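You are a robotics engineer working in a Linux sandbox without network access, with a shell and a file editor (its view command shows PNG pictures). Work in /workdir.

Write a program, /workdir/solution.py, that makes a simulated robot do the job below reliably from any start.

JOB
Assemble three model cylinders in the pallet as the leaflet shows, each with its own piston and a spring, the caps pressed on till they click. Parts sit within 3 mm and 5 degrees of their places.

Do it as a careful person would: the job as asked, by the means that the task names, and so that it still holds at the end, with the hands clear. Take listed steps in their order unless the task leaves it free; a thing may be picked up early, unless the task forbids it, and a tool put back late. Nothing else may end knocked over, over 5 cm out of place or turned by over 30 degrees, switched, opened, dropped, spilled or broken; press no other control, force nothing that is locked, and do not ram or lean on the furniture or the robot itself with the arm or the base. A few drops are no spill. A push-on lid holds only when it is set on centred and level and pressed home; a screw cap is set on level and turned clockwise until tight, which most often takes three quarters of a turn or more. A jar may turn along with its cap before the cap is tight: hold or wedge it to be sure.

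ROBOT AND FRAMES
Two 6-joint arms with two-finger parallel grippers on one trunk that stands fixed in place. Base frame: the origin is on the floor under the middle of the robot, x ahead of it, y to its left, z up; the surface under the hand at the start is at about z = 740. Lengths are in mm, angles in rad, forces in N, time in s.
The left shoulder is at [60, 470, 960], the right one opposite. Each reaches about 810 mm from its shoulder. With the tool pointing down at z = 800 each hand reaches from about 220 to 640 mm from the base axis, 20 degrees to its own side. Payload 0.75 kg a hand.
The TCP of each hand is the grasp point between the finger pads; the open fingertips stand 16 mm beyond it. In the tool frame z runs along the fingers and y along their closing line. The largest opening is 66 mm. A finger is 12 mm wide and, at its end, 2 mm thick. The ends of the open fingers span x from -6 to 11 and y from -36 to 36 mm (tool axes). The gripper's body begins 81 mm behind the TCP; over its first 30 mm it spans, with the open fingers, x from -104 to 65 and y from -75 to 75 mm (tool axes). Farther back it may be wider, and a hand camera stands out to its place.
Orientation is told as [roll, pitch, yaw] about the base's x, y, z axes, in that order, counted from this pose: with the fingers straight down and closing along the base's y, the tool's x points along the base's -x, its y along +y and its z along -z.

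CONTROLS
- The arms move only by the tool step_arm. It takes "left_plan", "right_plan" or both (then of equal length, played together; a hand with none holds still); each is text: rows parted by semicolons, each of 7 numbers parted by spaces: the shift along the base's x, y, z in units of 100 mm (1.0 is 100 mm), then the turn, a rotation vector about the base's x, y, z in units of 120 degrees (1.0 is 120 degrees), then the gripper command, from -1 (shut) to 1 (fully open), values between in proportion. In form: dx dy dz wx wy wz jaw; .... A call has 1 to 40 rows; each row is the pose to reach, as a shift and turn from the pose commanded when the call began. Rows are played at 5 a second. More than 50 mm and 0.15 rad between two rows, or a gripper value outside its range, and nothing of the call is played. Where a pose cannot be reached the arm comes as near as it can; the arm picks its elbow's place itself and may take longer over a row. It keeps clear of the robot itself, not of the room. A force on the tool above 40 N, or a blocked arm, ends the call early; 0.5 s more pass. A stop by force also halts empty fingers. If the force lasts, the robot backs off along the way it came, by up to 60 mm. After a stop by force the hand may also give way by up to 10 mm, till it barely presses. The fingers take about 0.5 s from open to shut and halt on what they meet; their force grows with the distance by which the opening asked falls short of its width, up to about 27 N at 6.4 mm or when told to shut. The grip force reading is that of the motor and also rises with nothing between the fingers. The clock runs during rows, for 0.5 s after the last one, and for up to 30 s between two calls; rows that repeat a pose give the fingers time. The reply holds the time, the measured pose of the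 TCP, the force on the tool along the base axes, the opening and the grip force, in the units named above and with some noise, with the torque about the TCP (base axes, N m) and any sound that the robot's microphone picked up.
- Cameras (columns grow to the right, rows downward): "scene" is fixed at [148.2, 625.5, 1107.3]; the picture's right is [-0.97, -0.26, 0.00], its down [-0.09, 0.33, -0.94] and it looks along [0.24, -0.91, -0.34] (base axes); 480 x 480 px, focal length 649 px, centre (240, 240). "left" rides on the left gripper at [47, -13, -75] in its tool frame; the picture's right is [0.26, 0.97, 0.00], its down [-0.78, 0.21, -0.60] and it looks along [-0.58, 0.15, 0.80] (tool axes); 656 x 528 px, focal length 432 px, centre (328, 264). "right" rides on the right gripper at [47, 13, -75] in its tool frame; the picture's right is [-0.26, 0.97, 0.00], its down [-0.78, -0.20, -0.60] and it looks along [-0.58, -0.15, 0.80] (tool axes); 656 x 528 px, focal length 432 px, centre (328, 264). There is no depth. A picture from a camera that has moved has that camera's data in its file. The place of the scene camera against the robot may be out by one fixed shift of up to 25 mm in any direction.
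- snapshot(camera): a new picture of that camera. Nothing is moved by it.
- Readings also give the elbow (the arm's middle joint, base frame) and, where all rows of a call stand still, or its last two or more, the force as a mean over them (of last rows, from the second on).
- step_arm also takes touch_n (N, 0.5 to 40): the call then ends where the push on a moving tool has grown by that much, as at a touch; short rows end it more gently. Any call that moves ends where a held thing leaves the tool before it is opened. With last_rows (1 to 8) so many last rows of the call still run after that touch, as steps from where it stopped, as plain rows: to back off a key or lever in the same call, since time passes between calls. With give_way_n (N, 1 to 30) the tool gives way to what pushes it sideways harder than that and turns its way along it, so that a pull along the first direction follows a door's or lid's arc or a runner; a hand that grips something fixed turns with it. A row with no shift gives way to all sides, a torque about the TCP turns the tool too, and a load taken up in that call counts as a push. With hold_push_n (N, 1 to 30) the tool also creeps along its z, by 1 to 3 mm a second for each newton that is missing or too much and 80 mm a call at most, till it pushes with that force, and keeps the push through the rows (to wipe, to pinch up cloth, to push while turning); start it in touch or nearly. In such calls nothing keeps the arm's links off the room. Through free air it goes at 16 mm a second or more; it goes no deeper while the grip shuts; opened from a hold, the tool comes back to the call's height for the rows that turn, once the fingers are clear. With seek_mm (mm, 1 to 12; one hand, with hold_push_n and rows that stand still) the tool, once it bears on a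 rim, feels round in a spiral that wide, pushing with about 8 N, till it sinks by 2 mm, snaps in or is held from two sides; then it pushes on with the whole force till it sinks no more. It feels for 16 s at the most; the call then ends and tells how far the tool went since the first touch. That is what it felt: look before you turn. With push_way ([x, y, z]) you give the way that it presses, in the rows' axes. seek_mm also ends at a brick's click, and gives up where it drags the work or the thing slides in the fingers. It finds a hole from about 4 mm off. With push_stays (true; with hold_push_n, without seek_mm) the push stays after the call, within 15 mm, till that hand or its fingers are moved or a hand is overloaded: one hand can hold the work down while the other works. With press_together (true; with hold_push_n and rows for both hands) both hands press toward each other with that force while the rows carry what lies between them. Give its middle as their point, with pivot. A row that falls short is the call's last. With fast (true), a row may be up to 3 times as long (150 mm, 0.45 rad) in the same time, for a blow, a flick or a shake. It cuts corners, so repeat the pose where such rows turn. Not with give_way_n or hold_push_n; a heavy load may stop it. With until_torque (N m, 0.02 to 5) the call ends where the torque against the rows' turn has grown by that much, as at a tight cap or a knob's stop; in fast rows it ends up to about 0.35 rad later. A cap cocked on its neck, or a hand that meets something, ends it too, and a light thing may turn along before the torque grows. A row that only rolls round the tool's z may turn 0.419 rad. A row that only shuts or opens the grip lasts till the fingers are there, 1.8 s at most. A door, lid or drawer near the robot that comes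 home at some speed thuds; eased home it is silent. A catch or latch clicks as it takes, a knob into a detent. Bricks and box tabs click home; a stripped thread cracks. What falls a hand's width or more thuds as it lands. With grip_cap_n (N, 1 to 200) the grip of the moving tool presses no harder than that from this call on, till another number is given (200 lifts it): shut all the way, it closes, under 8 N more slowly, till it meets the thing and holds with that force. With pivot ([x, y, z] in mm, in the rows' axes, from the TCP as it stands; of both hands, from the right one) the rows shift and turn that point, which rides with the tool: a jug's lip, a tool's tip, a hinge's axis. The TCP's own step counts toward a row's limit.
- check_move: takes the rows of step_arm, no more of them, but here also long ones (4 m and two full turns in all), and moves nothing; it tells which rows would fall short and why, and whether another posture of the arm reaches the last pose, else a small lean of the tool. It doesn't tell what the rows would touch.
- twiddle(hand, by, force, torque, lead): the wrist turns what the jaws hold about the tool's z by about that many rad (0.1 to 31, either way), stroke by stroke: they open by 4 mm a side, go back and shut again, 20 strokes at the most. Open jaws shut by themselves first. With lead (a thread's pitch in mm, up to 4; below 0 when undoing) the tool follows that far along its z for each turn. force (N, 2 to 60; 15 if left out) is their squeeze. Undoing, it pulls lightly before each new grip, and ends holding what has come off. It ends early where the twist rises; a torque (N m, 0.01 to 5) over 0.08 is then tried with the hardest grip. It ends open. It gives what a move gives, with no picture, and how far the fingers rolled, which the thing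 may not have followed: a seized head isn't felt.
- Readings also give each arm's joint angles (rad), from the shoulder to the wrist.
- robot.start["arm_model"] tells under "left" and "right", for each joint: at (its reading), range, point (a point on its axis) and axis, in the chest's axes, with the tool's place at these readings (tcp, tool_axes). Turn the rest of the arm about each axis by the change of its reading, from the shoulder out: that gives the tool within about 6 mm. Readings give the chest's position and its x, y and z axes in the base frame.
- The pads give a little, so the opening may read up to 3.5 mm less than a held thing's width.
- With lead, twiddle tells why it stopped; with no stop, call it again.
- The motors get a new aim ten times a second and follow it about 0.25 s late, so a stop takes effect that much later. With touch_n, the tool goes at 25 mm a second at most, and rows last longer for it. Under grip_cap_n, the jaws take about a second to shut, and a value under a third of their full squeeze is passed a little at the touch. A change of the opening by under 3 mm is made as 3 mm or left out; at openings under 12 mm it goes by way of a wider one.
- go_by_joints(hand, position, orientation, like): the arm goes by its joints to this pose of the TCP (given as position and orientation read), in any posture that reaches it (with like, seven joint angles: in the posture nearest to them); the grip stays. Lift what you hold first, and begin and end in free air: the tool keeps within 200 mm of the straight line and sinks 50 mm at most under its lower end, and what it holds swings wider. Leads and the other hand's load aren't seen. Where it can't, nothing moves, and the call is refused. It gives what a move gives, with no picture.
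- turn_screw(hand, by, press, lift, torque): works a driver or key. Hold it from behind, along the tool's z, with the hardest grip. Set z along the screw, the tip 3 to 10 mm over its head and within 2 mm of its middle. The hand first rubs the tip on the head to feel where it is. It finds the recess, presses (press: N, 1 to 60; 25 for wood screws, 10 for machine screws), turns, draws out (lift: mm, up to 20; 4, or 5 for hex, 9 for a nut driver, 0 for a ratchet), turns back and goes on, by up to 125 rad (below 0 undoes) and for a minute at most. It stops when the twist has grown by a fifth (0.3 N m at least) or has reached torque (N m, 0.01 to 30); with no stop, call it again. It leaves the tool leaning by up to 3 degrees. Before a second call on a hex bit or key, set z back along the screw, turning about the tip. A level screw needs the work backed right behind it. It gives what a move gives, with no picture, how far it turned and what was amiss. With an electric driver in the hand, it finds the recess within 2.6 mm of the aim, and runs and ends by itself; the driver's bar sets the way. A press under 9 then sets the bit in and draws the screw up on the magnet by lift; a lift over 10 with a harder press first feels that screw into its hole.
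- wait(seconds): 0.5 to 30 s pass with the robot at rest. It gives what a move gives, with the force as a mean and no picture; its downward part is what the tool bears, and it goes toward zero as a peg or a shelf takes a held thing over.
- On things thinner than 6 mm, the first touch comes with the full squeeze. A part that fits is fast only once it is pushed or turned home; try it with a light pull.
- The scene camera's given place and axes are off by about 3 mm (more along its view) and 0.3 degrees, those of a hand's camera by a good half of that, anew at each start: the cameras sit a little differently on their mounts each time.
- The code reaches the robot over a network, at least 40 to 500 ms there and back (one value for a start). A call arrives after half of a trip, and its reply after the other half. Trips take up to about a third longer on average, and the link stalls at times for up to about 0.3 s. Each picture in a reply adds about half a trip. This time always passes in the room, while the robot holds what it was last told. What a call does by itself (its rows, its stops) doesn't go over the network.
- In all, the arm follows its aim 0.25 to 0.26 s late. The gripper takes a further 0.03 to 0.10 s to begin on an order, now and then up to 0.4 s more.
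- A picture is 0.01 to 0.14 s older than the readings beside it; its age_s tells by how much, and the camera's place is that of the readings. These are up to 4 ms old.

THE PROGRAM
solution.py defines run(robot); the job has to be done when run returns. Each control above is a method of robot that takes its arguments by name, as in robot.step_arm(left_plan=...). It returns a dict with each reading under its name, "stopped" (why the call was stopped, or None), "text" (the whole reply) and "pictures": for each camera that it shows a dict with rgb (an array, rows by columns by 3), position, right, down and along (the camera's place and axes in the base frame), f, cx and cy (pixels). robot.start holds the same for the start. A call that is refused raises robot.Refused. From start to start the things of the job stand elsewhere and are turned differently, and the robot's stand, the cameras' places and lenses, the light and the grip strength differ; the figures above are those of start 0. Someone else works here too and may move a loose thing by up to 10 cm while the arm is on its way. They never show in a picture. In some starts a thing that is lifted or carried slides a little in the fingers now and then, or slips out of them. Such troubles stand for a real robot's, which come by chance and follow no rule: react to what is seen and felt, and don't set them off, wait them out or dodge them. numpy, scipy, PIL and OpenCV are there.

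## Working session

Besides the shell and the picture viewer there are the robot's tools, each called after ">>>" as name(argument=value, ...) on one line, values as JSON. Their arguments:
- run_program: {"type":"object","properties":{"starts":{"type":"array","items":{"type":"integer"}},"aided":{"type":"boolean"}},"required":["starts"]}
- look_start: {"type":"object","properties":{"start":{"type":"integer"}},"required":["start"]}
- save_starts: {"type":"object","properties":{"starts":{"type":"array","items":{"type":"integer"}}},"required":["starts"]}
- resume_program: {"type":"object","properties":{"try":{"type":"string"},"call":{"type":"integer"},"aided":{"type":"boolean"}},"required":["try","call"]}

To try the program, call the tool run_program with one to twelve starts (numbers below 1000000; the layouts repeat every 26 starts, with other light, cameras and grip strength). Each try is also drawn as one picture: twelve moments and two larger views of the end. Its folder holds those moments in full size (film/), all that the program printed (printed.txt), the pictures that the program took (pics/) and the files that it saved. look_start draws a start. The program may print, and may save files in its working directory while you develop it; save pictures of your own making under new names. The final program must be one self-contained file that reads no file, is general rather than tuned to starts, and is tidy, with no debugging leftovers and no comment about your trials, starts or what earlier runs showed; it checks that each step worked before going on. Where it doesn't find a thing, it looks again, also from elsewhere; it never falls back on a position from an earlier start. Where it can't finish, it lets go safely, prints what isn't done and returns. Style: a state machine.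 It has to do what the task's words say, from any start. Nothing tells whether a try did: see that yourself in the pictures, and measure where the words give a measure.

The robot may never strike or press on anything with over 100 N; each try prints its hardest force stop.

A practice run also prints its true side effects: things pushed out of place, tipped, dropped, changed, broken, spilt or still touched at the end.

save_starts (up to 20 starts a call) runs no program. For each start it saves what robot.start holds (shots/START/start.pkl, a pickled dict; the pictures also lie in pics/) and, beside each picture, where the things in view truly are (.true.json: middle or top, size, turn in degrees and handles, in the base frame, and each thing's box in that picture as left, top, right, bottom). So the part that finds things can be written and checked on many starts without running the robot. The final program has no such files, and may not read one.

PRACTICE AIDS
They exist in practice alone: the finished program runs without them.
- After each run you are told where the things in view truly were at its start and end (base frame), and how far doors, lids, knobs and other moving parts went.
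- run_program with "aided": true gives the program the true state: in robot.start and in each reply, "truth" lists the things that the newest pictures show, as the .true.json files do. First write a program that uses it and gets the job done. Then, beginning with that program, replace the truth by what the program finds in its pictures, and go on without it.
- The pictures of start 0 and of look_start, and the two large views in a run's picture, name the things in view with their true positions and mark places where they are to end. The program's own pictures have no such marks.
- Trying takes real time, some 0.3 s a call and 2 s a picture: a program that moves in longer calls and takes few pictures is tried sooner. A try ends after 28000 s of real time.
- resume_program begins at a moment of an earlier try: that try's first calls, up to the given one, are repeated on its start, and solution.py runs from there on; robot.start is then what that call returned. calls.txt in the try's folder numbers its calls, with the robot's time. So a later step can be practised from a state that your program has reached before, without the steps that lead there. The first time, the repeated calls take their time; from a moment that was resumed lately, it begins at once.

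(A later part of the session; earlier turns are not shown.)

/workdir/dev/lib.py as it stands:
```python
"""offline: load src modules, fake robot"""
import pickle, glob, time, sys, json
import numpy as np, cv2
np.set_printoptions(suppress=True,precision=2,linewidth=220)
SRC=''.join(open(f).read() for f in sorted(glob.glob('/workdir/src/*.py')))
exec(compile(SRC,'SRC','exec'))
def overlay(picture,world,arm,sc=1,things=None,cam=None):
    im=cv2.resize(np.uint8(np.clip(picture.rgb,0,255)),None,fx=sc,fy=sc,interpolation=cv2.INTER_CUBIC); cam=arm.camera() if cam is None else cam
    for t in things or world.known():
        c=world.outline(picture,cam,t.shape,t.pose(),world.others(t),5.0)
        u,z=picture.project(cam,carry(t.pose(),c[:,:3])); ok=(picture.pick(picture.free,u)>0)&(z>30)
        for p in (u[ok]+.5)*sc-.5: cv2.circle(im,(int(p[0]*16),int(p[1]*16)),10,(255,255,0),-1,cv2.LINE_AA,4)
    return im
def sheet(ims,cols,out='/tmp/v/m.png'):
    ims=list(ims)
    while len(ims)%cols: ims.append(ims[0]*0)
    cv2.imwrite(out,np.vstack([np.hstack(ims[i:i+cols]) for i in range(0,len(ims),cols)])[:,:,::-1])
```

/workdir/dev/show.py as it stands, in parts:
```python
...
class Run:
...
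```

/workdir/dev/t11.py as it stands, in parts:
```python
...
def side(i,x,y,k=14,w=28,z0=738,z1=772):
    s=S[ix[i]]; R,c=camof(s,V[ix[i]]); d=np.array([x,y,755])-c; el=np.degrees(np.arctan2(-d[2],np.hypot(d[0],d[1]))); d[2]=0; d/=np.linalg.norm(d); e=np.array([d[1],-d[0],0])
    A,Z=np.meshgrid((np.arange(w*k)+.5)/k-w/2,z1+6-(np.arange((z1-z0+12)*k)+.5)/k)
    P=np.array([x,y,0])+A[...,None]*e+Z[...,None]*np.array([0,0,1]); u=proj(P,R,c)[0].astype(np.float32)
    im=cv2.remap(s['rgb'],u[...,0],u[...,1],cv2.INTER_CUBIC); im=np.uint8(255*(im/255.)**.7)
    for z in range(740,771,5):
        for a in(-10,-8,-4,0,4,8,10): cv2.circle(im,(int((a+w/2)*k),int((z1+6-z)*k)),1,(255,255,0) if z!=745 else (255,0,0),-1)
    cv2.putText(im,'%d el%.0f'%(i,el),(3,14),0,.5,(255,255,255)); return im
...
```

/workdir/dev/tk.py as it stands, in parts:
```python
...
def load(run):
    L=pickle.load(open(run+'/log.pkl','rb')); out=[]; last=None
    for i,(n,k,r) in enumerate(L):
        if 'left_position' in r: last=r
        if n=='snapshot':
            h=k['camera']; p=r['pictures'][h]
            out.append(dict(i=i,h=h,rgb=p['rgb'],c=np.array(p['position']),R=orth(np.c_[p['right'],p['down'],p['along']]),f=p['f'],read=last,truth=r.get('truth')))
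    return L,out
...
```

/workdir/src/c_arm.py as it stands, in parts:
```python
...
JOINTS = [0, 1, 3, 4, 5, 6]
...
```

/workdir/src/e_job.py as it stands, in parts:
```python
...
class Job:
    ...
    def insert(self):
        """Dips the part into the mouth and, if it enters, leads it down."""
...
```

>>> run_program(starts=[10,5,14], aided=true)

```text
start 10: the program ran to its end; ended at 2449 s after 1188 calls; force stops 0; side effects: none; picture: runs/010_start10/film.png
truly, at the start (base frame, mm): wide-bore body middle [504.0, 150.0, 757.0], turned 91.0 degrees; wide piston middle [436.0, 204.0, 754.0], turned 91.0 degrees; return spring middle [434.0, -319.0, 751.0], turned 120.0 degrees; narrow-bore body middle [502.0, 260.0, 757.0], turned 91.0 degrees; narrow piston middle [437.0, 149.0, 754.0], turned 91.0 degrees; return spring middle [438.0, -230.0, 751.0], turned 90.0 degrees; wide-bore body middle [503.0, 205.0, 757.0], turned 91.0 degrees; wide piston middle [427.0, 264.0, 754.0], turned -78.0 degrees; return spring middle [438.0, -285.0, 751.0], turned 90.0 degrees; cylinder cap middle [505.0, -285.0, 759.0], turned 90.0 degrees; cylinder cap middle [505.0, -340.0, 759.0], turned 90.0 degrees; cylinder cap middle [505.0, -230.0, 759.0], turned 90.0 degrees; assembly pallet middle [478.0, -40.0, 752.0], turned -90.0 degrees; upper coils middle [438.0, -230.0, 759.0], slid to 0.0 (shut 0.0, open 8.0); upper coils middle [438.0, -285.0, 759.0], slid to 0.0 (shut 0.0, open 8.0); upper coils middle [434.0, -319.0, 759.0], slid to 0.0 (shut 0.0, open 8.0)
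truly, at the end (base frame, mm): wide-bore body middle [462.0, 102.0, 762.0], turned 106.0 degrees; wide piston middle [478.0, -105.0, 766.0], turned 42.0 degrees; return spring middle [433.0, -320.0, 751.0], turned 119.0 degrees; narrow-bore body middle [477.0, -40.0, 767.0], turned 65.0 degrees; return spring middle [479.0, -105.0, 765.0], turned 99.0 degrees; wide-bore body middle [478.0, -104.0, 767.0], turned 41.0 degrees; return spring middle [437.0, -286.0, 751.0], turned 90.0 degrees; cylinder cap middle [504.0, -286.0, 759.0], turned 90.0 degrees; cylinder cap middle [478.0, -104.0, 781.0], turned 116.0 degrees; cylinder cap middle [504.0, -231.0, 759.0], turned 90.0 degrees; upper coils middle [433.0, -320.0, 759.0], slid to 0.0 (shut 0.0, open 8.0); upper coils middle [437.0, -286.0, 759.0], slid to 0.0 (shut 0.0, open 8.0); green parts tray middle [472.0, -286.0, 749.0], turned -90.0 degrees; shirt basket middle [600.0, 495.0, 765.0], turned -90.0 degrees; blue parts tray middle [472.0, 203.0, 746.0], turned -89.0 degrees; blue t-shirt middle [602.0, -569.0, 780.0], its own corners (two of the hem, then the upper outer ends) [[647.0, -628.0, 745.0], [598.0, -592.0, 745.0], [609.0, -470.0, 745.0], [685.0, -607.0, 745.0]], the middle of its top edge [595.0, -544.0, 801.0], 17% lying open
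truly, parts that move: upper coils slides from 0 (shut) to 8 (open) mm: 0 at the start, 0 to 2.5 on the way, 0 at the end
go in
   SETBACK #514 insert piston of the red cylinder: it would not go in
   SETBACK #545 insert piston of the red cylinder: it would not go in
   SETBACK #576 insert piston of the red cylinder: it would not go in
   SETBACK #607 insert piston of the red cylinder: it would not go in
   SETBACK #611 align piston of the red cylinder: it could not be lined up
   SETBACK #641 insert piston of the red cylinder: it would not go in
   MOVED #678 verify piston of the red cylinder 0.00->0.41 d[ 3.7  0.9 23.5  0.1 -1.9] off[ 3.7  0.9 25.5] sl1.9
   SETBACK #678 verify piston of the red cylinder: it would not sit in its place
   SETBACK #680 hunt piston of the red cylinder: it is never where it seemed to be
   !! #683 None thud
   SETBACK #727 insert piston of the black cylinder: it would not go in
   SETBACK #758 insert piston of the black cylinder: it would not go in
   SETBACK #778 insert piston of the black cylinder: it would not go in
   SETBACK #786 insert piston of the black cylinder: it would not go in
   MOVED #821 verify piston of the black cylinder 0.75->0.90 d[  4.6  -4.5  -1.7 -10.2 -10.5] off[ 4.5 -4.5  0.2] sl14.7
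   SETBACK #821 verify piston of the black cylinder: it would not sit in its place
   SETBACK #876 insert piston of the silver cylinder: it would not go in
   SETBACK #896 insert piston of the silver cylinder: it would not go in
   SETBACK #920 insert piston of the silver cylinder: it would not go in
   SETBACK #936 insert piston of the silver cylinder: it would not go in
   SETBACK #950 insert piston of the silver cylinder: it would not go in
   SETBACK #981 insert piston of the silver cylinder: it would not go in
   SETBACK #1010 insert piston of the silver cylinder: it would not go in
   SETBACK #1022 insert piston of the silver cylinder: it would not go in
   SETBACK #1035 insert piston of the silver cylinder: it would not go in
   SETBACK #1139 verify cap of the silver cylinder: it would not sit in its place
Not done: the piston of the red cylinder is not fitted (it is out of reach).
Not done: the piston of the black cylinder is not fitted (it is out of the fingers' reach).
Not done: the spring of the red cylinder is not fitted (an earlier step is not done).
Not done: the spring of the black cylinder is not fitted (an earlier step is not done).
Not done: the cap of the red cylinder is not fitted (an earlier step is not done).
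Not done: the cap of the black cylinder is not fitted (an earlier step is not done).
calls 1189 t 2449 cpu 198

start 5: the program ran to its end; ended at 1449 s after 703 calls; force stops 0; side effects: none; picture: runs/010_start5/film.png
truly, at the start (base frame, mm): wide-bore body middle [458.0, 147.0, 757.0], turned 89.0 degrees; wide piston middle [378.0, 208.0, 754.0], turned -131.0 degrees; return spring middle [388.0, -340.0, 751.0], turned 90.0 degrees; narrow-bore body middle [459.0, 257.0, 757.0], turned 89.0 degrees; narrow piston middle [391.0, 148.0, 754.0], turned 89.0 degrees; return spring middle [388.0, -230.0, 751.0], turned 90.0 degrees; wide-bore body middle [458.0, 202.0, 757.0], turned 89.0 degrees; wide piston middle [392.0, 258.0, 754.0], turned 89.0 degrees; return spring middle [410.0, -303.0, 751.0], turned -33.0 degrees; cylinder cap middle [455.0, -285.0, 759.0], turned 90.0 degrees; cylinder cap middle [455.0, -340.0, 759.0], turned 90.0 degrees; cylinder cap middle [455.0, -230.0, 759.0], turned 90.0 degrees; assembly pallet middle [428.0, -40.0, 752.0], turned -90.0 degrees; upper coils middle [388.0, -230.0, 759.0], slid to 0.0 (shut 0.0, open 8.0); blue parts tray middle [426.0, 202.0, 746.0], turned -91.0 degrees; upper coils middle [410.0, -303.0, 759.0], slid to 0.0 (shut 0.0, open 8.0)
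truly, at the end (base frame, mm): wide-bore body middle [428.0, 23.0, 767.0], turned 83.0 degrees; narrow-bore body middle [428.0, -40.0, 767.0], turned 63.0 degrees; return spring middle [428.0, -104.0, 765.0], turned 99.0 degrees; wide-bore body middle [428.0, -104.0, 767.0], turned 16.0 degrees; wide piston middle [427.0, -104.0, 766.0], turned 41.0 degrees; cylinder cap middle [428.0, 23.0, 781.0], turned 103.0 degrees; cylinder cap middle [428.0, -40.0, 781.0], turned 122.0 degrees; cylinder cap middle [428.0, -104.0, 781.0], turned 104.0 degrees; green parts tray middle [422.0, -286.0, 749.0], turned -90.0 degrees; shirt basket middle [550.0, 495.0, 765.0], turned -90.0 degrees; blue t-shirt middle [552.0, -569.0, 780.0], its own corners (two of the hem, then the upper outer ends) [[596.0, -628.0, 745.0], [548.0, -592.0, 745.0], [559.0, -470.0, 745.0], [635.0, -608.0, 745.0]], the middle of its top edge [545.0, -544.0, 801.0], 17% lying open; shirt basket middle [550.0, -565.0, 765.0], turned -90.0 degrees; blue parts tray middle [426.0, 202.0, 746.0], turned -91.0 degrees; assembly pallet middle [428.0, -40.0, 752.0], turned -90.0 degrees
truly, parts that move: upper coils slides from 0 (shut) to 8 (open) mm: 0 at the start, 0 to 2.5 on the way, 2.4 at the end
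   SETBACK #130 align silver body: it could not be lined up
   SETBACK #132 put_aside silver body: it would not stay straight in the fingers
   SETBACK #220 align piston of the red cylinder: it could not be lined up
   SETBACK #283 insert piston of the black cylinder: it would not go in
   SETBACK #297 insert piston of the black cylinder: it would not go in
   SETBACK #313 insert piston of the black cylinder: it would not go in
   SETBACK #358 insert piston of the silver cylinder: it would not go in
   SETBACK #385 hunt spring of the red cylinder: it is never where it seemed to be
   SETBACK #465 insert spring of the black cylinder: it would not go in
All three cylinders are assembled.
calls 704 t 1449 cpu 154

start 14: the program ran to its end; ended at 1984 s after 997 calls; force stops 0; side effects: none; picture: runs/010_start14/film.png
truly, at the start (base frame, mm): wide-bore body middle [405.0, 100.0, 757.0], turned 90.0 degrees; wide piston middle [355.0, 154.0, 754.0], turned -35.0 degrees; return spring middle [346.0, -390.0, 751.0], turned 86.0 degrees; narrow-bore body middle [405.0, 210.0, 757.0], turned 90.0 degrees; narrow piston middle [338.0, 100.0, 754.0], turned 90.0 degrees; return spring middle [353.0, -280.0, 751.0], turned 86.0 degrees; wide-bore body middle [405.0, 155.0, 757.0], turned 90.0 degrees; wide piston middle [338.0, 210.0, 754.0], turned 90.0 degrees; return spring middle [349.0, -335.0, 751.0], turned 86.0 degrees; cylinder cap middle [416.0, -340.0, 759.0], turned 86.0 degrees; cylinder cap middle [413.0, -394.0, 759.0], turned 86.0 degrees; cylinder cap middle [420.0, -285.0, 759.0], turned 86.0 degrees; assembly pallet middle [378.0, -90.0, 752.0], turned -90.0 degrees; upper coils middle [353.0, -280.0, 759.0], slid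 to 0.0 (shut 0.0, open 8.0); blue parts tray middle [373.0, 155.0, 746.0], turned -90.0 degrees; upper coils middle [349.0, -335.0, 759.0], slid to 0.0 (shut 0.0, open 8.0)
truly, at the end (base frame, mm): wide-bore body middle [378.0, -26.0, 767.0], turned 83.0 degrees; wide piston middle [377.0, -26.0, 766.0], turned -53.0 degrees; return spring middle [377.0, -26.0, 765.0], turned 127.0 degrees; narrow-bore body middle [332.0, -222.0, 758.0], turned -119.0 degrees; narrow piston middle [331.0, -220.0, 750.0], turned -153.0 degrees; return spring middle [376.0, -154.0, 765.0], turned 98.0 degrees; wide-bore body middle [378.0, -154.0, 767.0], turned 46.0 degrees; wide piston middle [378.0, -154.0, 766.0], turned 48.0 degrees; return spring middle [349.0, -335.0, 751.0], turned 86.0 degrees; cylinder cap middle [416.0, -339.0, 759.0], turned 86.0 degrees; cylinder cap middle [378.0, -154.0, 781.0], turned 124.0 degrees; cylinder cap middle [378.0, -26.0, 781.0], turned 150.0 degrees; upper coils middle [349.0, -335.0, 759.0], slid to 0.0 (shut 0.0, open 8.0); green parts tray middle [384.0, -337.0, 749.0], turned -94.0 degrees; blue t-shirt middle [502.0, -619.0, 780.0], its own corners (two of the hem, then the upper outer ends) [[546.0, -678.0, 745.0], [498.0, -642.0, 745.0], [509.0, -520.0, 745.0], [585.0, -658.0, 745.0]], the middle of its top edge [495.0, -594.0, 801.0], 17% lying open; shirt basket middle [500.0, -615.0, 765.0], turned -90.0 degrees
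truly, parts that move: upper coils slides from 0 (shut) to 8 (open) mm: 0 at the start, 0 to 2.5 on the way, 0 at the end
   SETBACK #66 insert red body: it would not go in
   SETBACK #97 insert red body: it would not go in
   SETBACK #140 put_aside black body: it would not stay straight in the fingers
   SETBACK #195 insert black body: it would not go in
   SETBACK #295 insert silver body: it would not go in
   SETBACK #326 insert silver body: it would not go in
   SETBACK #395 insert piston of the red cylinder: it would not go in
   SETBACK #426 insert piston of the red cylinder: it would not go in
   SETBACK #453 insert piston of the red cylinder: it would not go in
   SETBACK #461 insert piston of the red cylinder: it would not go in
   SETBACK #483 insert piston of the red cylinder: it would not go in
   SETBACK #530 put_aside piston of the black cylinder: it would not stay straight in the fingers
   SETBACK #580 insert piston of the black cylinder: it would not go in
   SETBACK #607 insert piston of the black cylinder: it would not go in
   SETBACK #623 align piston of the black cylinder: it could not be lined up
   SETBACK #651 insert piston of the black cylinder: it would not go in
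   SETBACK #679 insert piston of the black cylinder: it would not go in
   SETBACK #701 insert piston of the black cylinder: it would not go in
   MOVED #721 verify piston of the black cylinder 0.05->0.58 d[ -3.9  -2.   23.    1.2 -12.4] off[-3.8 -2.1 25. ] sl12.5
   SETBACK #721 verify piston of the black cylinder: it would not sit in its place
   SETBACK #723 hunt piston of the black cylinder: it is never where it seemed to be
   !! #726 None thud
Not done: the piston of the black cylinder is not fitted (it is out of the fingers' reach).
Not done: the spring of the black cylinder is not fitted (an earlier step is not done).
Not done: the cap of the black cylinder is not fitted (an earlier step is not done).
calls 998 t 1984 cpu 184
```

```bash
cd /workdir; sed -n '14,110p' runs/010_start14/log.txt | cut -c1-130
```

```text
   look #23 l n3 gap 66.0 part s0.78 a0.67 host s-1.00 a-1.00 d[-1.1  3.   0.  -0.  -0. ]
pick #23 t=78 
   look #26 l n3 gap 52.0 part s0.88 a0.74 host s-1.00 a-1.00 d[-0.6  0.4  0.  -0.  -0. ]
   creep #31 x4 [1.3 1.9 2.7] -> [-0.9 -1.1 -4.6] F1 
lift #32 t=101 
   look #34 l n3 gap 38.7 part s0.81 a0.70 host s-1.00 a-1.00 d[-2.1  0.1  0.6 -0.4 -0.7] off[ 28.  129.   28.4] sl0.5
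   same 0.83 0.84
bring #34 t=103 
   look #36 l n2 gap 38.7 part s0.81 a0.70 host s0.49 a0.95 d[-0.1  0.   0.1  0.  -0.1] off[-0.8 -4.3 57.5] sl0.8
   same 0.81 0.81
align #36 t=108 
   look #39 l n2 gap 38.7 part s0.82 a0.71 host s0.44 a0.92 d[-0.  0.  0. -0. -0.] off[ 4.  -0.9 30. ] sl0.9
   same 0.82 0.82
   creep #44 x5 [4.9 8.9 4.5] -> [ 0.5 29.5 -7.9] F0  off[ 1.6 -1.9 38.2] sl0.7
   look #45 l n2 gap 38.7 part s0.81 a0.71 host s0.47 a0.91 d[-0.  0.  0. -0. -0.] off[ 2.1 -1.7 38.2] sl0.8
   same 0.81 0.81
   creep #50 x5 [ 1.5 29.3 -7.4] -> [-0.9 36.5  2.5] F4  off[ 3.1 -5.8 45.8] sl1.2
   look #51 l n2 gap 38.7 part s0.81 a0.68 host s0.49 a0.92 d[-0. -0.  0. -0.  0.] off[ 3.6 -6.  46. ] sl1.3
   same 0.82 0.78
   creep #56 x5 [-0.3 36.1  4. ] -> [ 0.1 55.2 -3.9] F2  off[ 3.9 -6.1 54.8] sl1.4
   look #57 l n2 gap 38.7 part s0.81 a0.70 host s0.47 a0.83 d[-0. -0. -0.  0. -0.] off[ 4.1 -5.7 54.4] sl1.5
   same 0.81 0.76
   creep #62 x5 [ 0.8 54.4 -3.9] -> [ 1.2 78.5  1.8] F2  off[ 6.5 -9.  70.9] sl1.7
insert #62 t=150 
   creep #64 x2 [ 0.  83.4  0. ] -> [  0.7  14.1 -22.6] F1  off[-1.4  4.4 22.4] sl5.4
   creep #66 x2 [0.  2.4 0. ] -> [ 0.3  6.9 -8. ] F2  off[-2.1  5.8 22.6] sl6.2
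   SETBACK #66 insert red body: it would not go in
align #67 t=168 
   look #70 l n2 gap 38.7 part s0.82 a0.70 host s0.46 a0.91 d[-0.  0.  0. -0. -0.] off[ 1.7  1.1 29.6] sl0.3
   same 0.82 0.82
   creep #75 x5 [ 3.4 15.1 -8.2] -> [ 0.9 30.5 -8.5] F1  off[ 1.7 -1.8 38.6] sl0.5
   look #76 l n2 gap 38.7 part s0.81 a0.71 host s0.46 a0.91 d[0. 0. 0. 0. 0.] off[ 2.3 -1.6 38.6] sl0.5
   same 0.81 0.81
   creep #81 x5 [ 1.9 30.3 -7.9] -> [ 1.6 38.2  2.3] F3  off[ 4.4 -5.2 46.7] sl0.8
   look #82 l n2 gap 38.7 part s0.80 a0.70 host s0.48 a0.93 d[ 0. -0. -0. -0.  0.] off[ 4.4 -5.1 46.9] sl0.8
   same 0.81 0.81
   creep #87 x5 [ 1.6 38.6  2. ] -> [-1.3 51.1  8.2] F3  off[ 4.7 -8.9 56.6] sl0.8
   look #88 l n2 gap 38.7 part s0.81 a0.68 host s0.49 a0.94 d[ 0. -0.  0. -0.  0.] off[ 5.3 -8.8 56.9] sl0.9
   same 0.80 0.77
   creep #93 x5 [-0.5 51.6  8.7] -> [ 0.5 58.3 -6. ] F2  off[ 4.  -5.7 56. ] sl0.5
insert #93 t=210 
   creep #95 x2 [ 0.  58.9  0. ] -> [ 0.9  6.6 -7.7] F2  off[-1.   3.1 22.5] sl3.4
   creep #97 x2 [ 0.   2.5 -0. ] -> [ 0.   4.4 -2.9] F1  off[-1.3  3.5 22.7] sl3.6
   SETBACK #97 insert red body: it would not go in
align #98 t=226 
   look #101 l n2 gap 38.7 part s0.82 a0.72 host s0.48 a0.92 d[-0.  0.  0. -0. -0.] off[ 0.9 -1.6 33.6] sl1.0
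   same 0.81 0.81
   creep #106 x5 [ 1.  19.4 -3.3] -> [ 0.5 30.7 -5.2] F3  off[ 1.3 -2.7 39.7] sl0.7
   look #107 l n2 gap 38.7 part s0.81 a0.71 host s0.47 a0.95 d[ 0.  -0.  -0.   0.1  0. ] off[ 1.8 -2.3 39.6] sl0.8
   same 0.82 0.82
   creep #112 x5 [ 1.5 30.5 -5.4] -> [ 0.5 35.9 -0.4] F1  off[ 2.5 -4.6 44.4] sl1.2
   look #113 l n2 gap 38.7 part s0.82 a0.71 host s0.48 a0.94 d[ 0.  0. -0.  0. -0.] off[ 3.1 -4.3 44.5] sl1.2
   same 0.82 0.82
   creep #118 x5 [ 1.6 35.9 -0.1] -> [ 0.3 52.5  2.9] F1  off[ 4.  -7.3 55.5] sl1.3
   look #119 l n2 gap 38.7 part s0.81 a0.69 host s0.48 a0.93 d[ 0. -0. -0. -0. -0.] off[ 4.  -6.5 55.5] sl1.3
   same 0.81 0.77
insert #119 t=260 
   creep #121 x2 [ 0. 58.  0.] -> [ 0.1  6.4 -8.7] F4  off[-1.4  2.2 22. ] sl2.7
   look #123 l n2 gap 38.7 part s0.81 a0.66 host s0.45 a0.84 d[ 0. -0.  0. -0.  0.] off[-0.3  0.2 14.9] sl0.3
release #123 t=270 
verify #126 t=275 
   look #127 l n5 gap 65.7 part s0.88 a0.79 host s0.80 a0.95 d[-0.4  0.3 -0.2 -0.2 -0.2] off[-0.4  0.3 14.8] sl0.3
   same 0.88 0.88
choose #127 t=275 
plan #127 t=275 black body
approach #127 t=275 left lean 15 spot None
   look #129 l n4 gap 65.7 part s0.69 a0.86 host s-1.00 a-1.00 d[-1.7 -0.9  0.  -0.  -0. ]
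pick #129 t=281 
   look #132 l n4 gap 51.7 part s0.73 a0.85 host s-1.00 a-1.00 d[-0.2  0.1 -0.  -0.  -0. ]
   creep #137 x4 [-2.   1.6 -0.3] -> [-0.9 -0.9  4.5] F2 
lift #138 t=304 
   look #140 l n2 gap 39.0 part s0.74 a0.78 host s-1.00 a-1.00 d[-0.6  0.2  0.6 -0.1 -0.5] off[ 24.  302.   29.2] sl0.2
   same 0.77 0.77
bring #140 t=306 
put_aside #140 t=306 
   SETBACK #140 put_aside black body: it would not stay straight in the fingers
set_down #140 t=306 
   look #142 l n7 gap 39.0 part s0.77 a0.80 host s0.71 a0.68 d[ 0.  -0.1 -0.1  0.1 -0. ]
   same 0.77 0.76
   look #149 l n9 gap 66.0 part s0.69 a0.79 host s0.74 a0.81 d[-0.3  0.1 -0.  -0.  -0. ]
plan #149 t=330 black body
approach #149 t=330 right lean 10 spot None
   look #152 r n7 gap 66.0 part s0.57 a0.76 host s-1.00 a-1.00 d[-0.2  0.  -0.   0.  -0. ]
pick #152 t=345 
   look #155 r n6 gap 52.0 part s0.74 a0.74 host s-1.00 a-1.00 d[-0.1 -0.1  0.   0.  -0. ]
   creep #160 x4 [ 0.5 -1.5 -1.1] -> [-0.7  2.4  0.7] F1 
lift #161 t=368 
   look #163 r n6 gap 38.8 part s0.78 a0.72 host s-1.00 a-1.00 d[ 0.1  0.1 -0.6 -0.1 -0.4] off[-88.6 120.3  22.4] sl0.1
   same 0.79 0.79
bring #163 t=370 
   look #165 r n2 gap 38.8 part s0.77 a0.65 host s0.51 a0.83 d[ 0.   0.  -0.  -0.1  0.2] off[-1.6  1.4 50.5] sl0.4
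   same 0.77 0.77
align #165 t=375 
   look #168 r n2 gap 38.8 part s0.67 a0.57 host s0.47 a0.83 d[ 0.1  0.  -0.1 -0.   0.2] off[ 2.3  3.1 28.5] sl0.4
   same 0.67 0.67
   creep #173 x5 [-0.4  6.9  6.2] -> [-1.8 12.3  3.2] F1  off[ 1.6  3.4 30.5] sl0.5
   look #174 r n2 gap 38.8 part s0.68 a0.61 host s0.48 a0.84 d[ 0.  -0.  -0.  -0.   0.1] off[ 1.8  3.9 30.4] sl0.4
```

```bash
cd /workdir && cat > dev/t17.py <<'E'
import sys; sys.path.insert(0,'dev')
from show import *
r=Run(sys.argv[1]); a,b=int(sys.argv[2]),int(sys.argv[3])
f=lambda v:' '.join('%6.1f'%x for x in 1000*v)
for i in range(a,b):
    n,k,c=r.L[i]
    if 'q0' in c: print(i,c['kind'][:6].ljust(6),'pulse',f((c['peak']-c['q0'])[:3]),'| last',f((c['last']-c['q0'])[:3]),'| moved',f(c['q']-c['q0']),'t %.1f'%c['t'])
E
python3 dev/t17.py 010_start14 25 67; python3 dev/t17.py 010_start14 155 185
```

```text
25 settle pulse   -0.1  -10.1    4.3 | last    2.9   -3.1    0.8 | moved    3.1    8.3   -1.9    2.8   -3.5   -2.9 t 85.4
27 ease   pulse    5.8   31.6   19.1 | last    2.2   23.2   23.3 | moved   -0.1   20.1   23.2   -9.0  -64.5    1.9 t 92.9
28 creep  pulse    5.5   11.7    7.6 | last    1.3    1.9    2.7 | moved    0.3    1.2   -0.0   -4.8    2.5   -0.9 t 94.5
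29 creep  pulse    9.9   14.7    6.6 | last    2.5    1.6    0.8 | moved    4.1   -0.7    2.3   -5.5    3.2    1.3 t 96.1
30 creep  pulse    0.0   21.5   -8.7 | last    0.0    3.4   -3.8 | moved   -0.4    9.5   -6.6    2.3    3.9   -4.6 t 97.6
31 creep  pulse    0.0  -14.6    0.0 | last    0.0   -4.8    0.0 | moved    0.1   -1.6   -0.4    2.6    6.8   -4.3 t 99.3
33 travel pulse   -0.1  -58.6  -14.6 | last    0.1  -47.4   -9.0 | moved    0.5  -46.0   -8.4   -1.3   64.1   -4.4 t 102.8
35 travel pulse  183.3  261.6 -565.2 | last  182.9  250.4 -570.8 | moved  184.1  241.5 -568.6    6.4  320.9    6.9 t 107.6
37 travel pulse   -7.6   42.4   32.2 | last   -7.0   31.2   26.6 | moved   -6.6   23.6   27.3    2.1  -53.8    0.5 t 110.3
38 settle pulse   -3.4    5.1    4.6 | last   -0.4   12.1    1.1 | moved   -3.8   13.1   -0.6    0.7  -12.6   -0.3 t 115.2
40 creep  pulse    9.1    0.0    9.4 | last    4.9    0.0    4.5 | moved    4.6    0.6   -0.6   -1.1   14.1   -0.5 t 117.6
41 creep  pulse    5.7    0.0  -13.7 | last    0.7    0.0   -8.8 | moved   -0.2    1.0  -14.0    0.2    7.7   -3.8 t 119.2
42 creep  pulse    7.4    0.0   -8.2 | last    0.9    0.0   -1.6 | moved    2.5   -2.1    1.0   -2.2    6.0    0.2 t 120.8
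43 creep  pulse   -5.1    0.0  -19.0 | last   -0.9    0.0   -8.5 | moved   -0.3    0.8  -16.0   -1.3    8.1   -1.1 t 122.3
44 creep  pulse    0.0    0.0    5.6 | last    0.0    0.0    0.7 | moved   -0.3    0.3   -2.2   -0.7   10.8   -1.8 t 123.9
46 creep  pulse    5.7    0.0  -12.3 | last    1.5    0.0   -7.4 | moved    0.5   -0.8  -11.5    1.2    2.1   -3.8 t 126.4
47 creep  pulse    0.0    0.0    8.2 | last    0.0    0.0    3.3 | moved    1.1   -0.2    7.6   -2.7   -0.4    1.4 t 128.0
48 creep  pulse    0.0    0.0   -9.6 | last    0.0    0.0   -4.7 | moved   -0.6    2.2   -7.1    0.4    4.9   -1.2 t 129.6
49 creep  pulse    5.1    0.0   -9.2 | last    0.9    0.0   -2.1 | moved   -0.4   -1.5   -2.7   -1.8    4.0   -0.8 t 131.2
50 creep  pulse    8.8    0.0  -13.5 | last    2.0    0.0   -3.0 | moved    3.0   -0.7   -9.8   -0.3    5.3   -1.2 t 132.7
52 creep  pulse    0.0    0.0    8.9 | last    0.0    0.0    4.0 | moved    1.0    0.6    1.0   -1.1    8.5   -0.1 t 135.2
53 creep  pulse   -5.1    0.0  -10.9 | last   -0.9    0.0   -6.0 | moved   -1.6   -0.7  -10.7    2.6   10.1   -5.7 t 136.8
54 creep  pulse    0.0    0.0  -13.6 | last    0.0    0.0   -4.4 | moved    0.6    0.2   -9.3   -2.8    0.1    1.1 t 138.3
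55 creep  pulse    0.0    0.0   11.0 | last    0.0    0.0    6.1 | moved    0.2    0.6   -1.1   -1.4   10.6    0.8 t 139.9
56 creep  pulse    4.8    0.0   -8.8 | last    0.6    0.0   -3.9 | moved    0.8   -3.2   -6.0   -0.6    7.1   -0.5 t 141.5
58 creep  pulse    5.0    0.0   -8.8 | last    0.8    0.0   -3.9 | moved    0.5   -0.2   -5.5    0.0   10.5   -2.1 t 143.9
59 creep  pulse    0.0    0.0  -19.2 | last    0.0    0.0   -8.7 | moved    0.2    0.0  -11.5    2.4    5.6    0.6 t 145.5
60 creep  pulse   -4.9    0.0  -12.1 | last   -0.7    0.0   -1.6 | moved   -0.3   -0.2  -12.0   -1.5    8.1   -0.3 t 147.1
61 creep  pulse    0.0    0.0    8.6 | last    0.0    0.0    3.7 | moved   -0.1   -0.2   -5.3    0.2   17.4   -2.0 t 148.7
62 creep  pulse    0.0    0.0  -14.0 | last    0.0    0.0   -9.1 | moved    0.4   -0.8  -18.8   -3.5   10.6    1.0 t 150.4
63 creep  pulse    0.0   93.2    0.0 | last    0.0   83.4    0.0 | moved   -0.4   76.6   -7.3   -0.6   10.8   -0.8 t 153.2
64 creep  pulse    0.0   42.6    0.0 | last    0.0   21.6    0.0 | moved    0.0   11.6   -6.6    0.8    7.0   -1.0 t 155.9
65 creep  pulse    0.0   12.2    0.0 | last    0.0    2.4    0.0 | moved    0.4   -1.9   -4.6   -2.0   13.5   -0.2 t 157.5
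66 creep  pulse    0.0   32.5    0.0 | last    0.0   11.5    0.0 | moved    0.1   10.0  -12.6    0.0    9.6   -0.9 t 159.2
156 ease   pulse    4.0   36.3    5.6 | last    0.4   27.9    9.8 | moved    1.2   32.2    4.8  -10.6  -39.1    2.1 t 359.8
157 creep  pulse    0.0  -11.3   -6.0 | last    0.0   -1.5   -1.1 | moved    0.1    0.5   -2.6   -0.0    2.1    0.2 t 361.4
158 creep  pulse    0.0  -14.1    0.0 | last    0.0   -1.3    0.0 | moved   -0.1   -1.7    2.6   -2.2    0.1   -0.7 t 362.9
159 creep  pulse    5.3    0.0   -7.6 | last    1.1    0.0   -2.7 | moved    2.7    0.8   -2.5   -2.9    6.8    3.5 t 364.5
160 creep  pulse   -5.0   11.9  -16.1 | last   -0.8    2.1   -5.6 | moved   -0.3   -0.0   -6.9    0.5    0.9   -2.6 t 366.1
162 travel pulse    0.0  -57.7   -7.5 | last   -0.0  -46.5   -1.9 | moved    0.0  -41.5   -3.5   -3.4   50.0    1.6 t 369.7
164 travel pulse -262.7 -203.3  309.7 | last -262.8 -214.5  304.1 | moved -259.2 -217.1  304.1   -1.4  -81.6   13.4 t 374.8
166 travel pulse   -1.1   40.3   25.4 | last   -3.1   29.1   19.8 | moved    0.5   28.0   18.2   -7.2  -69.4    5.3 t 377.2
167 settle pulse   -6.7   -0.1    6.2 | last   -3.7    6.9    2.7 | moved   -1.3   10.7   -2.5   -2.6   -4.2    0.6 t 382.0
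169 creep  pulse    0.0    0.0   11.1 | last    0.0    0.0    6.2 | moved    0.4   -2.8   10.5    0.4    2.4    2.4 t 384.4
170 creep  pulse   -5.2    0.0  -11.2 | last   -1.0    0.0   -6.3 | moved   -0.4    1.0   -9.5    0.6    3.4   -2.8 t 385.9
171 creep  pulse   -5.8    0.0    5.8 | last   -0.8    0.0    0.9 | moved    0.0   -1.2    2.0    3.9    4.2   -0.8 t 387.5
172 creep  pulse   -9.8    0.0   -9.1 | last   -2.1    0.0   -4.2 | moved   -0.7   -0.5    0.2   -2.7    0.3    1.2 t 389.1
173 creep  pulse    0.0    0.0  -15.2 | last    0.0    0.0   -4.7 | moved   -0.7   -0.1   -4.4    6.1   -4.6   -6.9 t 390.7
175 creep  pulse   -6.4    0.0   10.0 | last   -2.2    0.0    5.1 | moved   -0.5   -2.6    4.7    5.3    3.6   -6.2 t 393.1
176 creep  pulse  -11.7    0.0   -7.2 | last   -3.4    0.0   -2.3 | moved   -3.4   -1.0    0.5   -2.7    1.5    1.4 t 394.6
177 creep  pulse    5.1    0.0  -13.5 | last    0.9    0.0   -3.9 | moved    0.7    0.8  -10.3   -0.2    1.4    0.8 t 396.2
178 creep  pulse    0.0    0.0   10.5 | last    0.0    0.0    5.6 | moved   -0.4   -0.9    5.9    2.5    3.0   -0.1 t 397.8
179 creep  pulse    0.0    0.0   -7.6 | last    0.0    0.0   -2.7 | moved    0.3   -0.2   -0.1   -2.4   -1.6    0.1 t 399.4
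181 creep  pulse   -4.9    0.0    7.5 | last   -0.7    0.0    2.6 | moved   -0.7   -3.1    5.7    3.6    5.1   -4.2 t 401.7
182 creep  pulse   -7.3    0.0  -11.9 | last   -1.2    0.0   -7.0 | moved   -0.0   -0.0   -3.1    4.1   -0.9   -2.8 t 403.3
183 creep  pulse  -11.5    0.0  -11.0 | last   -2.5    0.0   -3.0 | moved   -5.3   -1.1   -2.5   -2.5   -1.4    0.4 t 404.9
184 creep  pulse    7.8    0.0    5.6 | last    3.6    0.0    0.7 | moved    4.0    1.1    0.5    0.0    7.4   -0.0 t 406.5
```

```bash
cd /workdir && python3 - <<'E'
import sys; sys.path.insert(0,'dev')
from show import *
r=Run('010_start14')
for i in range(38,48):
    n,k,c=r.L[i]
    if n=='snapshot': continue
    print(i,'idle',c['right_position'],c['right_orientation'],c['right_joint angles'])
for i in range(38,60):
    n,k,c=r.L[i]
    if n=='snapshot': continue
    print(i,'act ',c['left_position'],c['left_orientation'],np.array(c['left_joint angles'])[JOINTS]*1000,(c['q']*1000).round(0))
E
```

```text
38 idle [339.6, -424.7, 923.2] [-0.004, 0.009, 0.01] [0.162, -0.127, 0.0, 2.192, -0.003, 1.087, 0.152]
40 idle [339.6, -424.7, 923.2] [-0.006, 0.009, 0.01] [0.162, -0.127, 0.0, 2.192, -0.003, 1.087, 0.152]
41 idle [339.6, -424.7, 923.2] [-0.006, 0.009, 0.01] [0.162, -0.127, 0.0, 2.192, -0.003, 1.087, 0.152]
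42 idle [339.6, -424.7, 923.2] [-0.006, 0.009, 0.01] [0.162, -0.127, 0.0, 2.192, -0.003, 1.087, 0.152]
43 idle [339.6, -424.7, 923.2] [-0.006, 0.009, 0.01] [0.162, -0.127, 0.0, 2.192, -0.003, 1.087, 0.152]
44 idle [339.6, -424.7, 923.2] [-0.006, 0.009, 0.01] [0.162, -0.127, 0.0, 2.192, -0.003, 1.087, 0.152]
46 idle [339.6, -424.7, 923.2] [-0.006, 0.009, 0.01] [0.162, -0.127, 0.0, 2.192, -0.003, 1.087, 0.152]
47 idle [339.6, -424.7, 923.2] [-0.006, 0.009, 0.01] [0.162, -0.127, 0.0, 2.192, -0.003, 1.087, 0.152]
38 act  [373.7, -37.3, 798.5] [0.076, -0.217, -1.077] [1040.  902. 1030.  -82.  991.    9.] [1040.  902. 1032.  -81.  991.    7.]
40 act  [370.8, -36.0, 797.9] [0.079, -0.204, -1.081] [1044.  902. 1031.  -84. 1004.    7.] [1044.  901. 1033.  -85. 1003.    8.]
41 act  [372.2, -38.1, 801.5] [0.08, -0.209, -1.084] [1044.  902. 1019.  -84. 1011.    3.] [1044.  902. 1019.  -84. 1011.    5.]
42 act  [370.7, -37.7, 802.2] [0.082, -0.204, -1.087] [1045.  902. 1016.  -86. 1019.    3.] [1046.  900. 1020.  -87. 1017.    5.]
43 act  [372.6, -40.1, 806.6] [0.084, -0.211, -1.088] [1045.  902. 1002.  -87. 1025.    3.] [1046.  901. 1004.  -88. 1025.    4.]
44 act  [372.2, -38.6, 806.7] [0.085, -0.202, -1.089] [1045.  901. 1002.  -91. 1035.    3.] [1046.  902. 1002.  -89. 1036.    2.]
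46 act  [373.6, -41.1, 810.9] [0.087, -0.213, -1.092] [1047.  901.  990.  -91. 1038.    0.] [1046.  899.  994.  -90. 1035.    0.]
47 act  [372.4, -39.4, 808.6] [0.089, -0.206, -1.093] [1047.  901.  997.  -91. 1038.    0.] [1047.  899. 1001.  -92. 1035.    2.]
48 act  [373.1, -39.9, 809.4] [0.089, -0.206, -1.093] [1047.  901.  995.  -93. 1038.    0.] [1046.  901.  994.  -92. 1039.    0.]
49 act  [373.7, -39.8, 811.0] [0.091, -0.206, -1.094] [1047.  901.  988.  -94. 1045.    0.] [1046.  900.  991.  -94. 1043.   -0.]
50 act  [373.2, -42.3, 814.4] [0.092, -0.211, -1.098] [1051.  901.  979.  -96. 1051.    0.] [1049.  899.  982.  -94. 1049.   -2.]
52 act  [372.0, -40.6, 813.4] [0.095, -0.201, -1.098] [1051.  899.  981.  -96. 1058.    0.] [1051.  899.  983.  -98. 1057.    1.]
53 act  [373.1, -41.3, 816.9] [0.094, -0.202, -1.1] [1049.  899.  970.  -96. 1068.   -3.] [1049.  898.  973.  -96. 1067.   -5.]
54 act  [374.5, -43.5, 819.9] [0.097, -0.211, -1.101] [1049.  899.  962.  -98. 1068.   -3.] [1050.  899.  963.  -98. 1067.   -4.]
55 act  [373.8, -41.8, 819.5] [0.098, -0.201, -1.1] [1049.  899.  962.  -99. 1077.   -3.] [1050.  899.  962. -100. 1078.   -3.]
56 act  [373.9, -42.6, 823.1] [0.099, -0.203, -1.101] [1051.  899.  951. -101. 1087.   -3.] [1051.  896.  956. -100. 1085.   -3.]
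58 act  [373.9, -42.2, 824.7] [0.101, -0.197, -1.103] [1051.  899.  946. -103. 1100.   -5.] [1051.  897.  948. -102. 1098.   -5.]
59 act  [374.5, -44.2, 828.2] [0.099, -0.203, -1.101] [1051.  897.  934.  -99. 1105.   -5.] [1051.  897.  936.  -99. 1104.   -5.]
```

```bash
cd /workdir && cat > dev/t18.py <<'E'
import sys,glob,pickle,numpy as np
np.set_printoptions(suppress=True,precision=1,linewidth=200)
for d in sorted(sum([glob.glob('runs/%s*'%a) for a in sys.argv[1:]],[])):
    L=pickle.load(open(d+'/log.pkl','rb'))
    for side in('left','right'):
        for kind in ('settle','ease'):
            e=np.array([(c['q']-c['last'])*1000 for n,k,c in L if c.get('kind')==kind and c['side']==side])
            if len(e): print(d[5:],side[0],kind[:4],len(e),'med',np.median(e,0),'mad',1.48*np.median(abs(e-np.median(e,0)),0))
E
python3 dev/t18.py 009 010; python3 - <<'E'
import pickle,numpy as np
np.set_printoptions(suppress=True,precision=1,linewidth=200)
L=pickle.load(open('/workdir/runs/010_start14/log.pkl','rb'))
for i,(n,k,c) in enumerate(L[:560]):
    if c.get('kind')=='settle' and c['side']=='left': print(i,(c['q']-c['last'])*1000,(c['q']*100).round(0))
E
```

```text
009_start10 l sett 24 med [ 0.5 -0.1  0.6  0.3 -1.3 -0.7] mad [1.1 2.5 4.2 3.6 5.2 3. ]
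009_start10 l ease 12 med [ 0.6 -2.4 -1.2  0.2  3.3  0.4] mad [1.7 5.3 1.5 4.2 5.5 5. ]
009_start10 r sett 23 med [ 0.3 -0.4  0.3 -1.2  0.  -0.2] mad [1.2 1.6 3.4 3.9 3.7 5.2]
009_start10 r ease 11 med [ 0.4 -1.7 -0.9 -1.8  2.8  1.7] mad [1.  1.2 3.  3.  3.6 4.3]
009_start3 l sett 22 med [-0.2 -0.3  0.6  0.7 -1.4 -0.2] mad [1.1 2.4 2.7 6.1 5.1 5.8]
009_start3 l ease 12 med [-0.3 -1.1 -1.1  0.8  2.1  0.3] mad [1.  2.8 3.8 2.7 2.4 6.6]
009_start3 r sett 15 med [-0.   0.8  0.5  1.9 -0.9 -1.9] mad [0.4 1.9 2.5 6.1 4.7 4.1]
009_start3 r ease 8 med [ 0.2  0.9  1.2  3.3  1.5 -0. ] mad [0.6 1.6 2.3 2.4 4.2 1.6]
009_start9 l sett 14 med [-0.1  1.1  0.3  0.4  1.1 -1.8] mad [1.2 2.6 3.3 4.3 3.4 2.2]
009_start9 l ease 8 med [-0.4 -0.  -0.5 -0.   3.   1.9] mad [0.9 3.5 1.5 3.6 2.8 3.8]
009_start9 r sett 36 med [ 0.1 -0.4  0.4  0.5  1.3 -0.4] mad [1.7 2.6 2.7 4.2 3.9 3.5]
009_start9 r ease 19 med [ 1.  -0.2  0.  -0.6  4.6  0.8] mad [1.5 2.4 3.3 4.6 3.9 3.6]
010_start10 l sett 36 med [ 0.3  0.6  0.5  0.  -1.2  0.5] mad [1.6 3.3 6.4 3.1 5.6 2.6]
010_start10 l ease 29 med [-0.3  0.2 -2.4  1.4  3.1 -0.9] mad [1.4 3.2 7.3 3.  6.7 3.4]
010_start10 r sett 21 med [-0.2  0.4  0.2 -0.1  1.1 -1.7] mad [1.8 2.  2.7 2.2 3.4 2.3]
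010_start10 r ease 17 med [ 0.5  0.4 -1.8  1.1  4.1  0.1] mad [1.5 2.8 2.8 3.  3.4 3.6]
010_start14 l sett 20 med [-0.3 -0.2  0.2 -0.9 -0.  -1.3] mad [1.9 2.7 2.8 4.3 3.8 3.3]
010_start14 l ease 19 med [ 0.2  1.3 -1.1  2.1  4.6 -0.3] mad [1.1 2.6 3.2 3.5 3.9 4.7]
010_start14 r sett 28 med [ 0.1  0.6  0.1  0.3  0.1 -0.2] mad [1.3 2.7 2.7 4.  2.8 4.1]
010_start14 r ease 22 med [ 0.1  2.1 -1.9  2.1  4.4 -1.3] mad [1.1 2.4 3.6 4.  3.2 2.6]
010_start5 l sett 19 med [-0.5  1.3  0.2 -0.2 -0.6  0.1] mad [1.2 2.3 3.5 3.8 2.6 3.4]
010_start5 l ease 16 med [-0.9  0.7 -1.4  1.5  4.7 -1.3] mad [1.5 2.3 2.8 4.3 5.2 4.5]
010_start5 r sett 19 med [-0.9  0.1  1.   0.3  0.9 -1.6] mad [1.2 2.6 4.4 2.6 2.9 2.1]
010_start5 r ease 12 med [ 0.9  1.2 -2.3 -0.1  3.2  1.3] mad [0.9 1.9 2.6 1.9 3.4 3.1]
4 [ 2.3 -1.7  4.2 -3.2 -3.8  4.2] [ 61.  -8. 191.  -5. 130.   2.]
25 [ 0.2 11.4 -2.7  3.7 -1.8 -3.4] [ 86.  64. 156.  -8.  72.   2.]
38 [-3.4  1.  -1.7 -2.5 -4.1 -1.7] [104.  90. 103.  -8.  99.   1.]
69 [-1.9 -0.8  2.1 -2.   5.6 -2.8] [104.  90. 104.  -8. 100.   0.]
100 [-0.7 -9.3  6.   2.1 -4.5 -4.4] [104.  89. 105.  -8.  98.   0.]
131 [  3.4  -0.2   1.4 -11.7  -4.1  14.3] [ 70.  40. 202. -11.  40.   4.]
144 [ -2.8  -0.3  -2.3   9.    1.8 -14.3] [113.  62. 167.  -7.  55.  -1.]
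231 [ 2.8 -1.7  0.1 -0.4  7.  -0.1] [ 79.  52. 177.  -9.  63.   1.]
244 [-1.4  1.3 -0.4  0.4 -2.3 -2.9] [116.  72. 147.  -8.  73.  -0.]
365 [ 2.6  1.8 -3.9  3.6  4.2 -0.8] [ 87.  46. 192. -10.  54.   3.]
378 [-1.   2.5 -7.3  2.8  1.6 -5.6] [104.  90.  99.  -8. 103.  -1.]
398 [-1.2  0.7  5.7  2.6  0.5 -3.4] [104.  90. 100.  -7. 103.  -1.]
429 [-0.4 -4.3  5.2 -4.1  2.8  1.4] [104.  90.  99.  -8. 104.  -1.]
456 [ 1.4  1.9  0.3 -1.7 -0.1  3.4] [104.  91.  97.  -7. 105.  -1.]
464 [-0.6  2.   0.7 -1.  -2.3  0.7] [104.  91.  99.  -6. 104.  -2.]
486 [ 0.1 -3.9  1.1 -0.8 -3.5 -0.5] [104.  91.  96.  -6. 106.  -2.]
519 [ 2.  -1.8 -1.  -8.5  0.2  8.2] [ 98.  49. 187. -10.  46.   2.]
534 [-1.   4.7 -4.3 -1.3  0.1 -3.6] [113.  60. 174. -13.  51.   4.]
```

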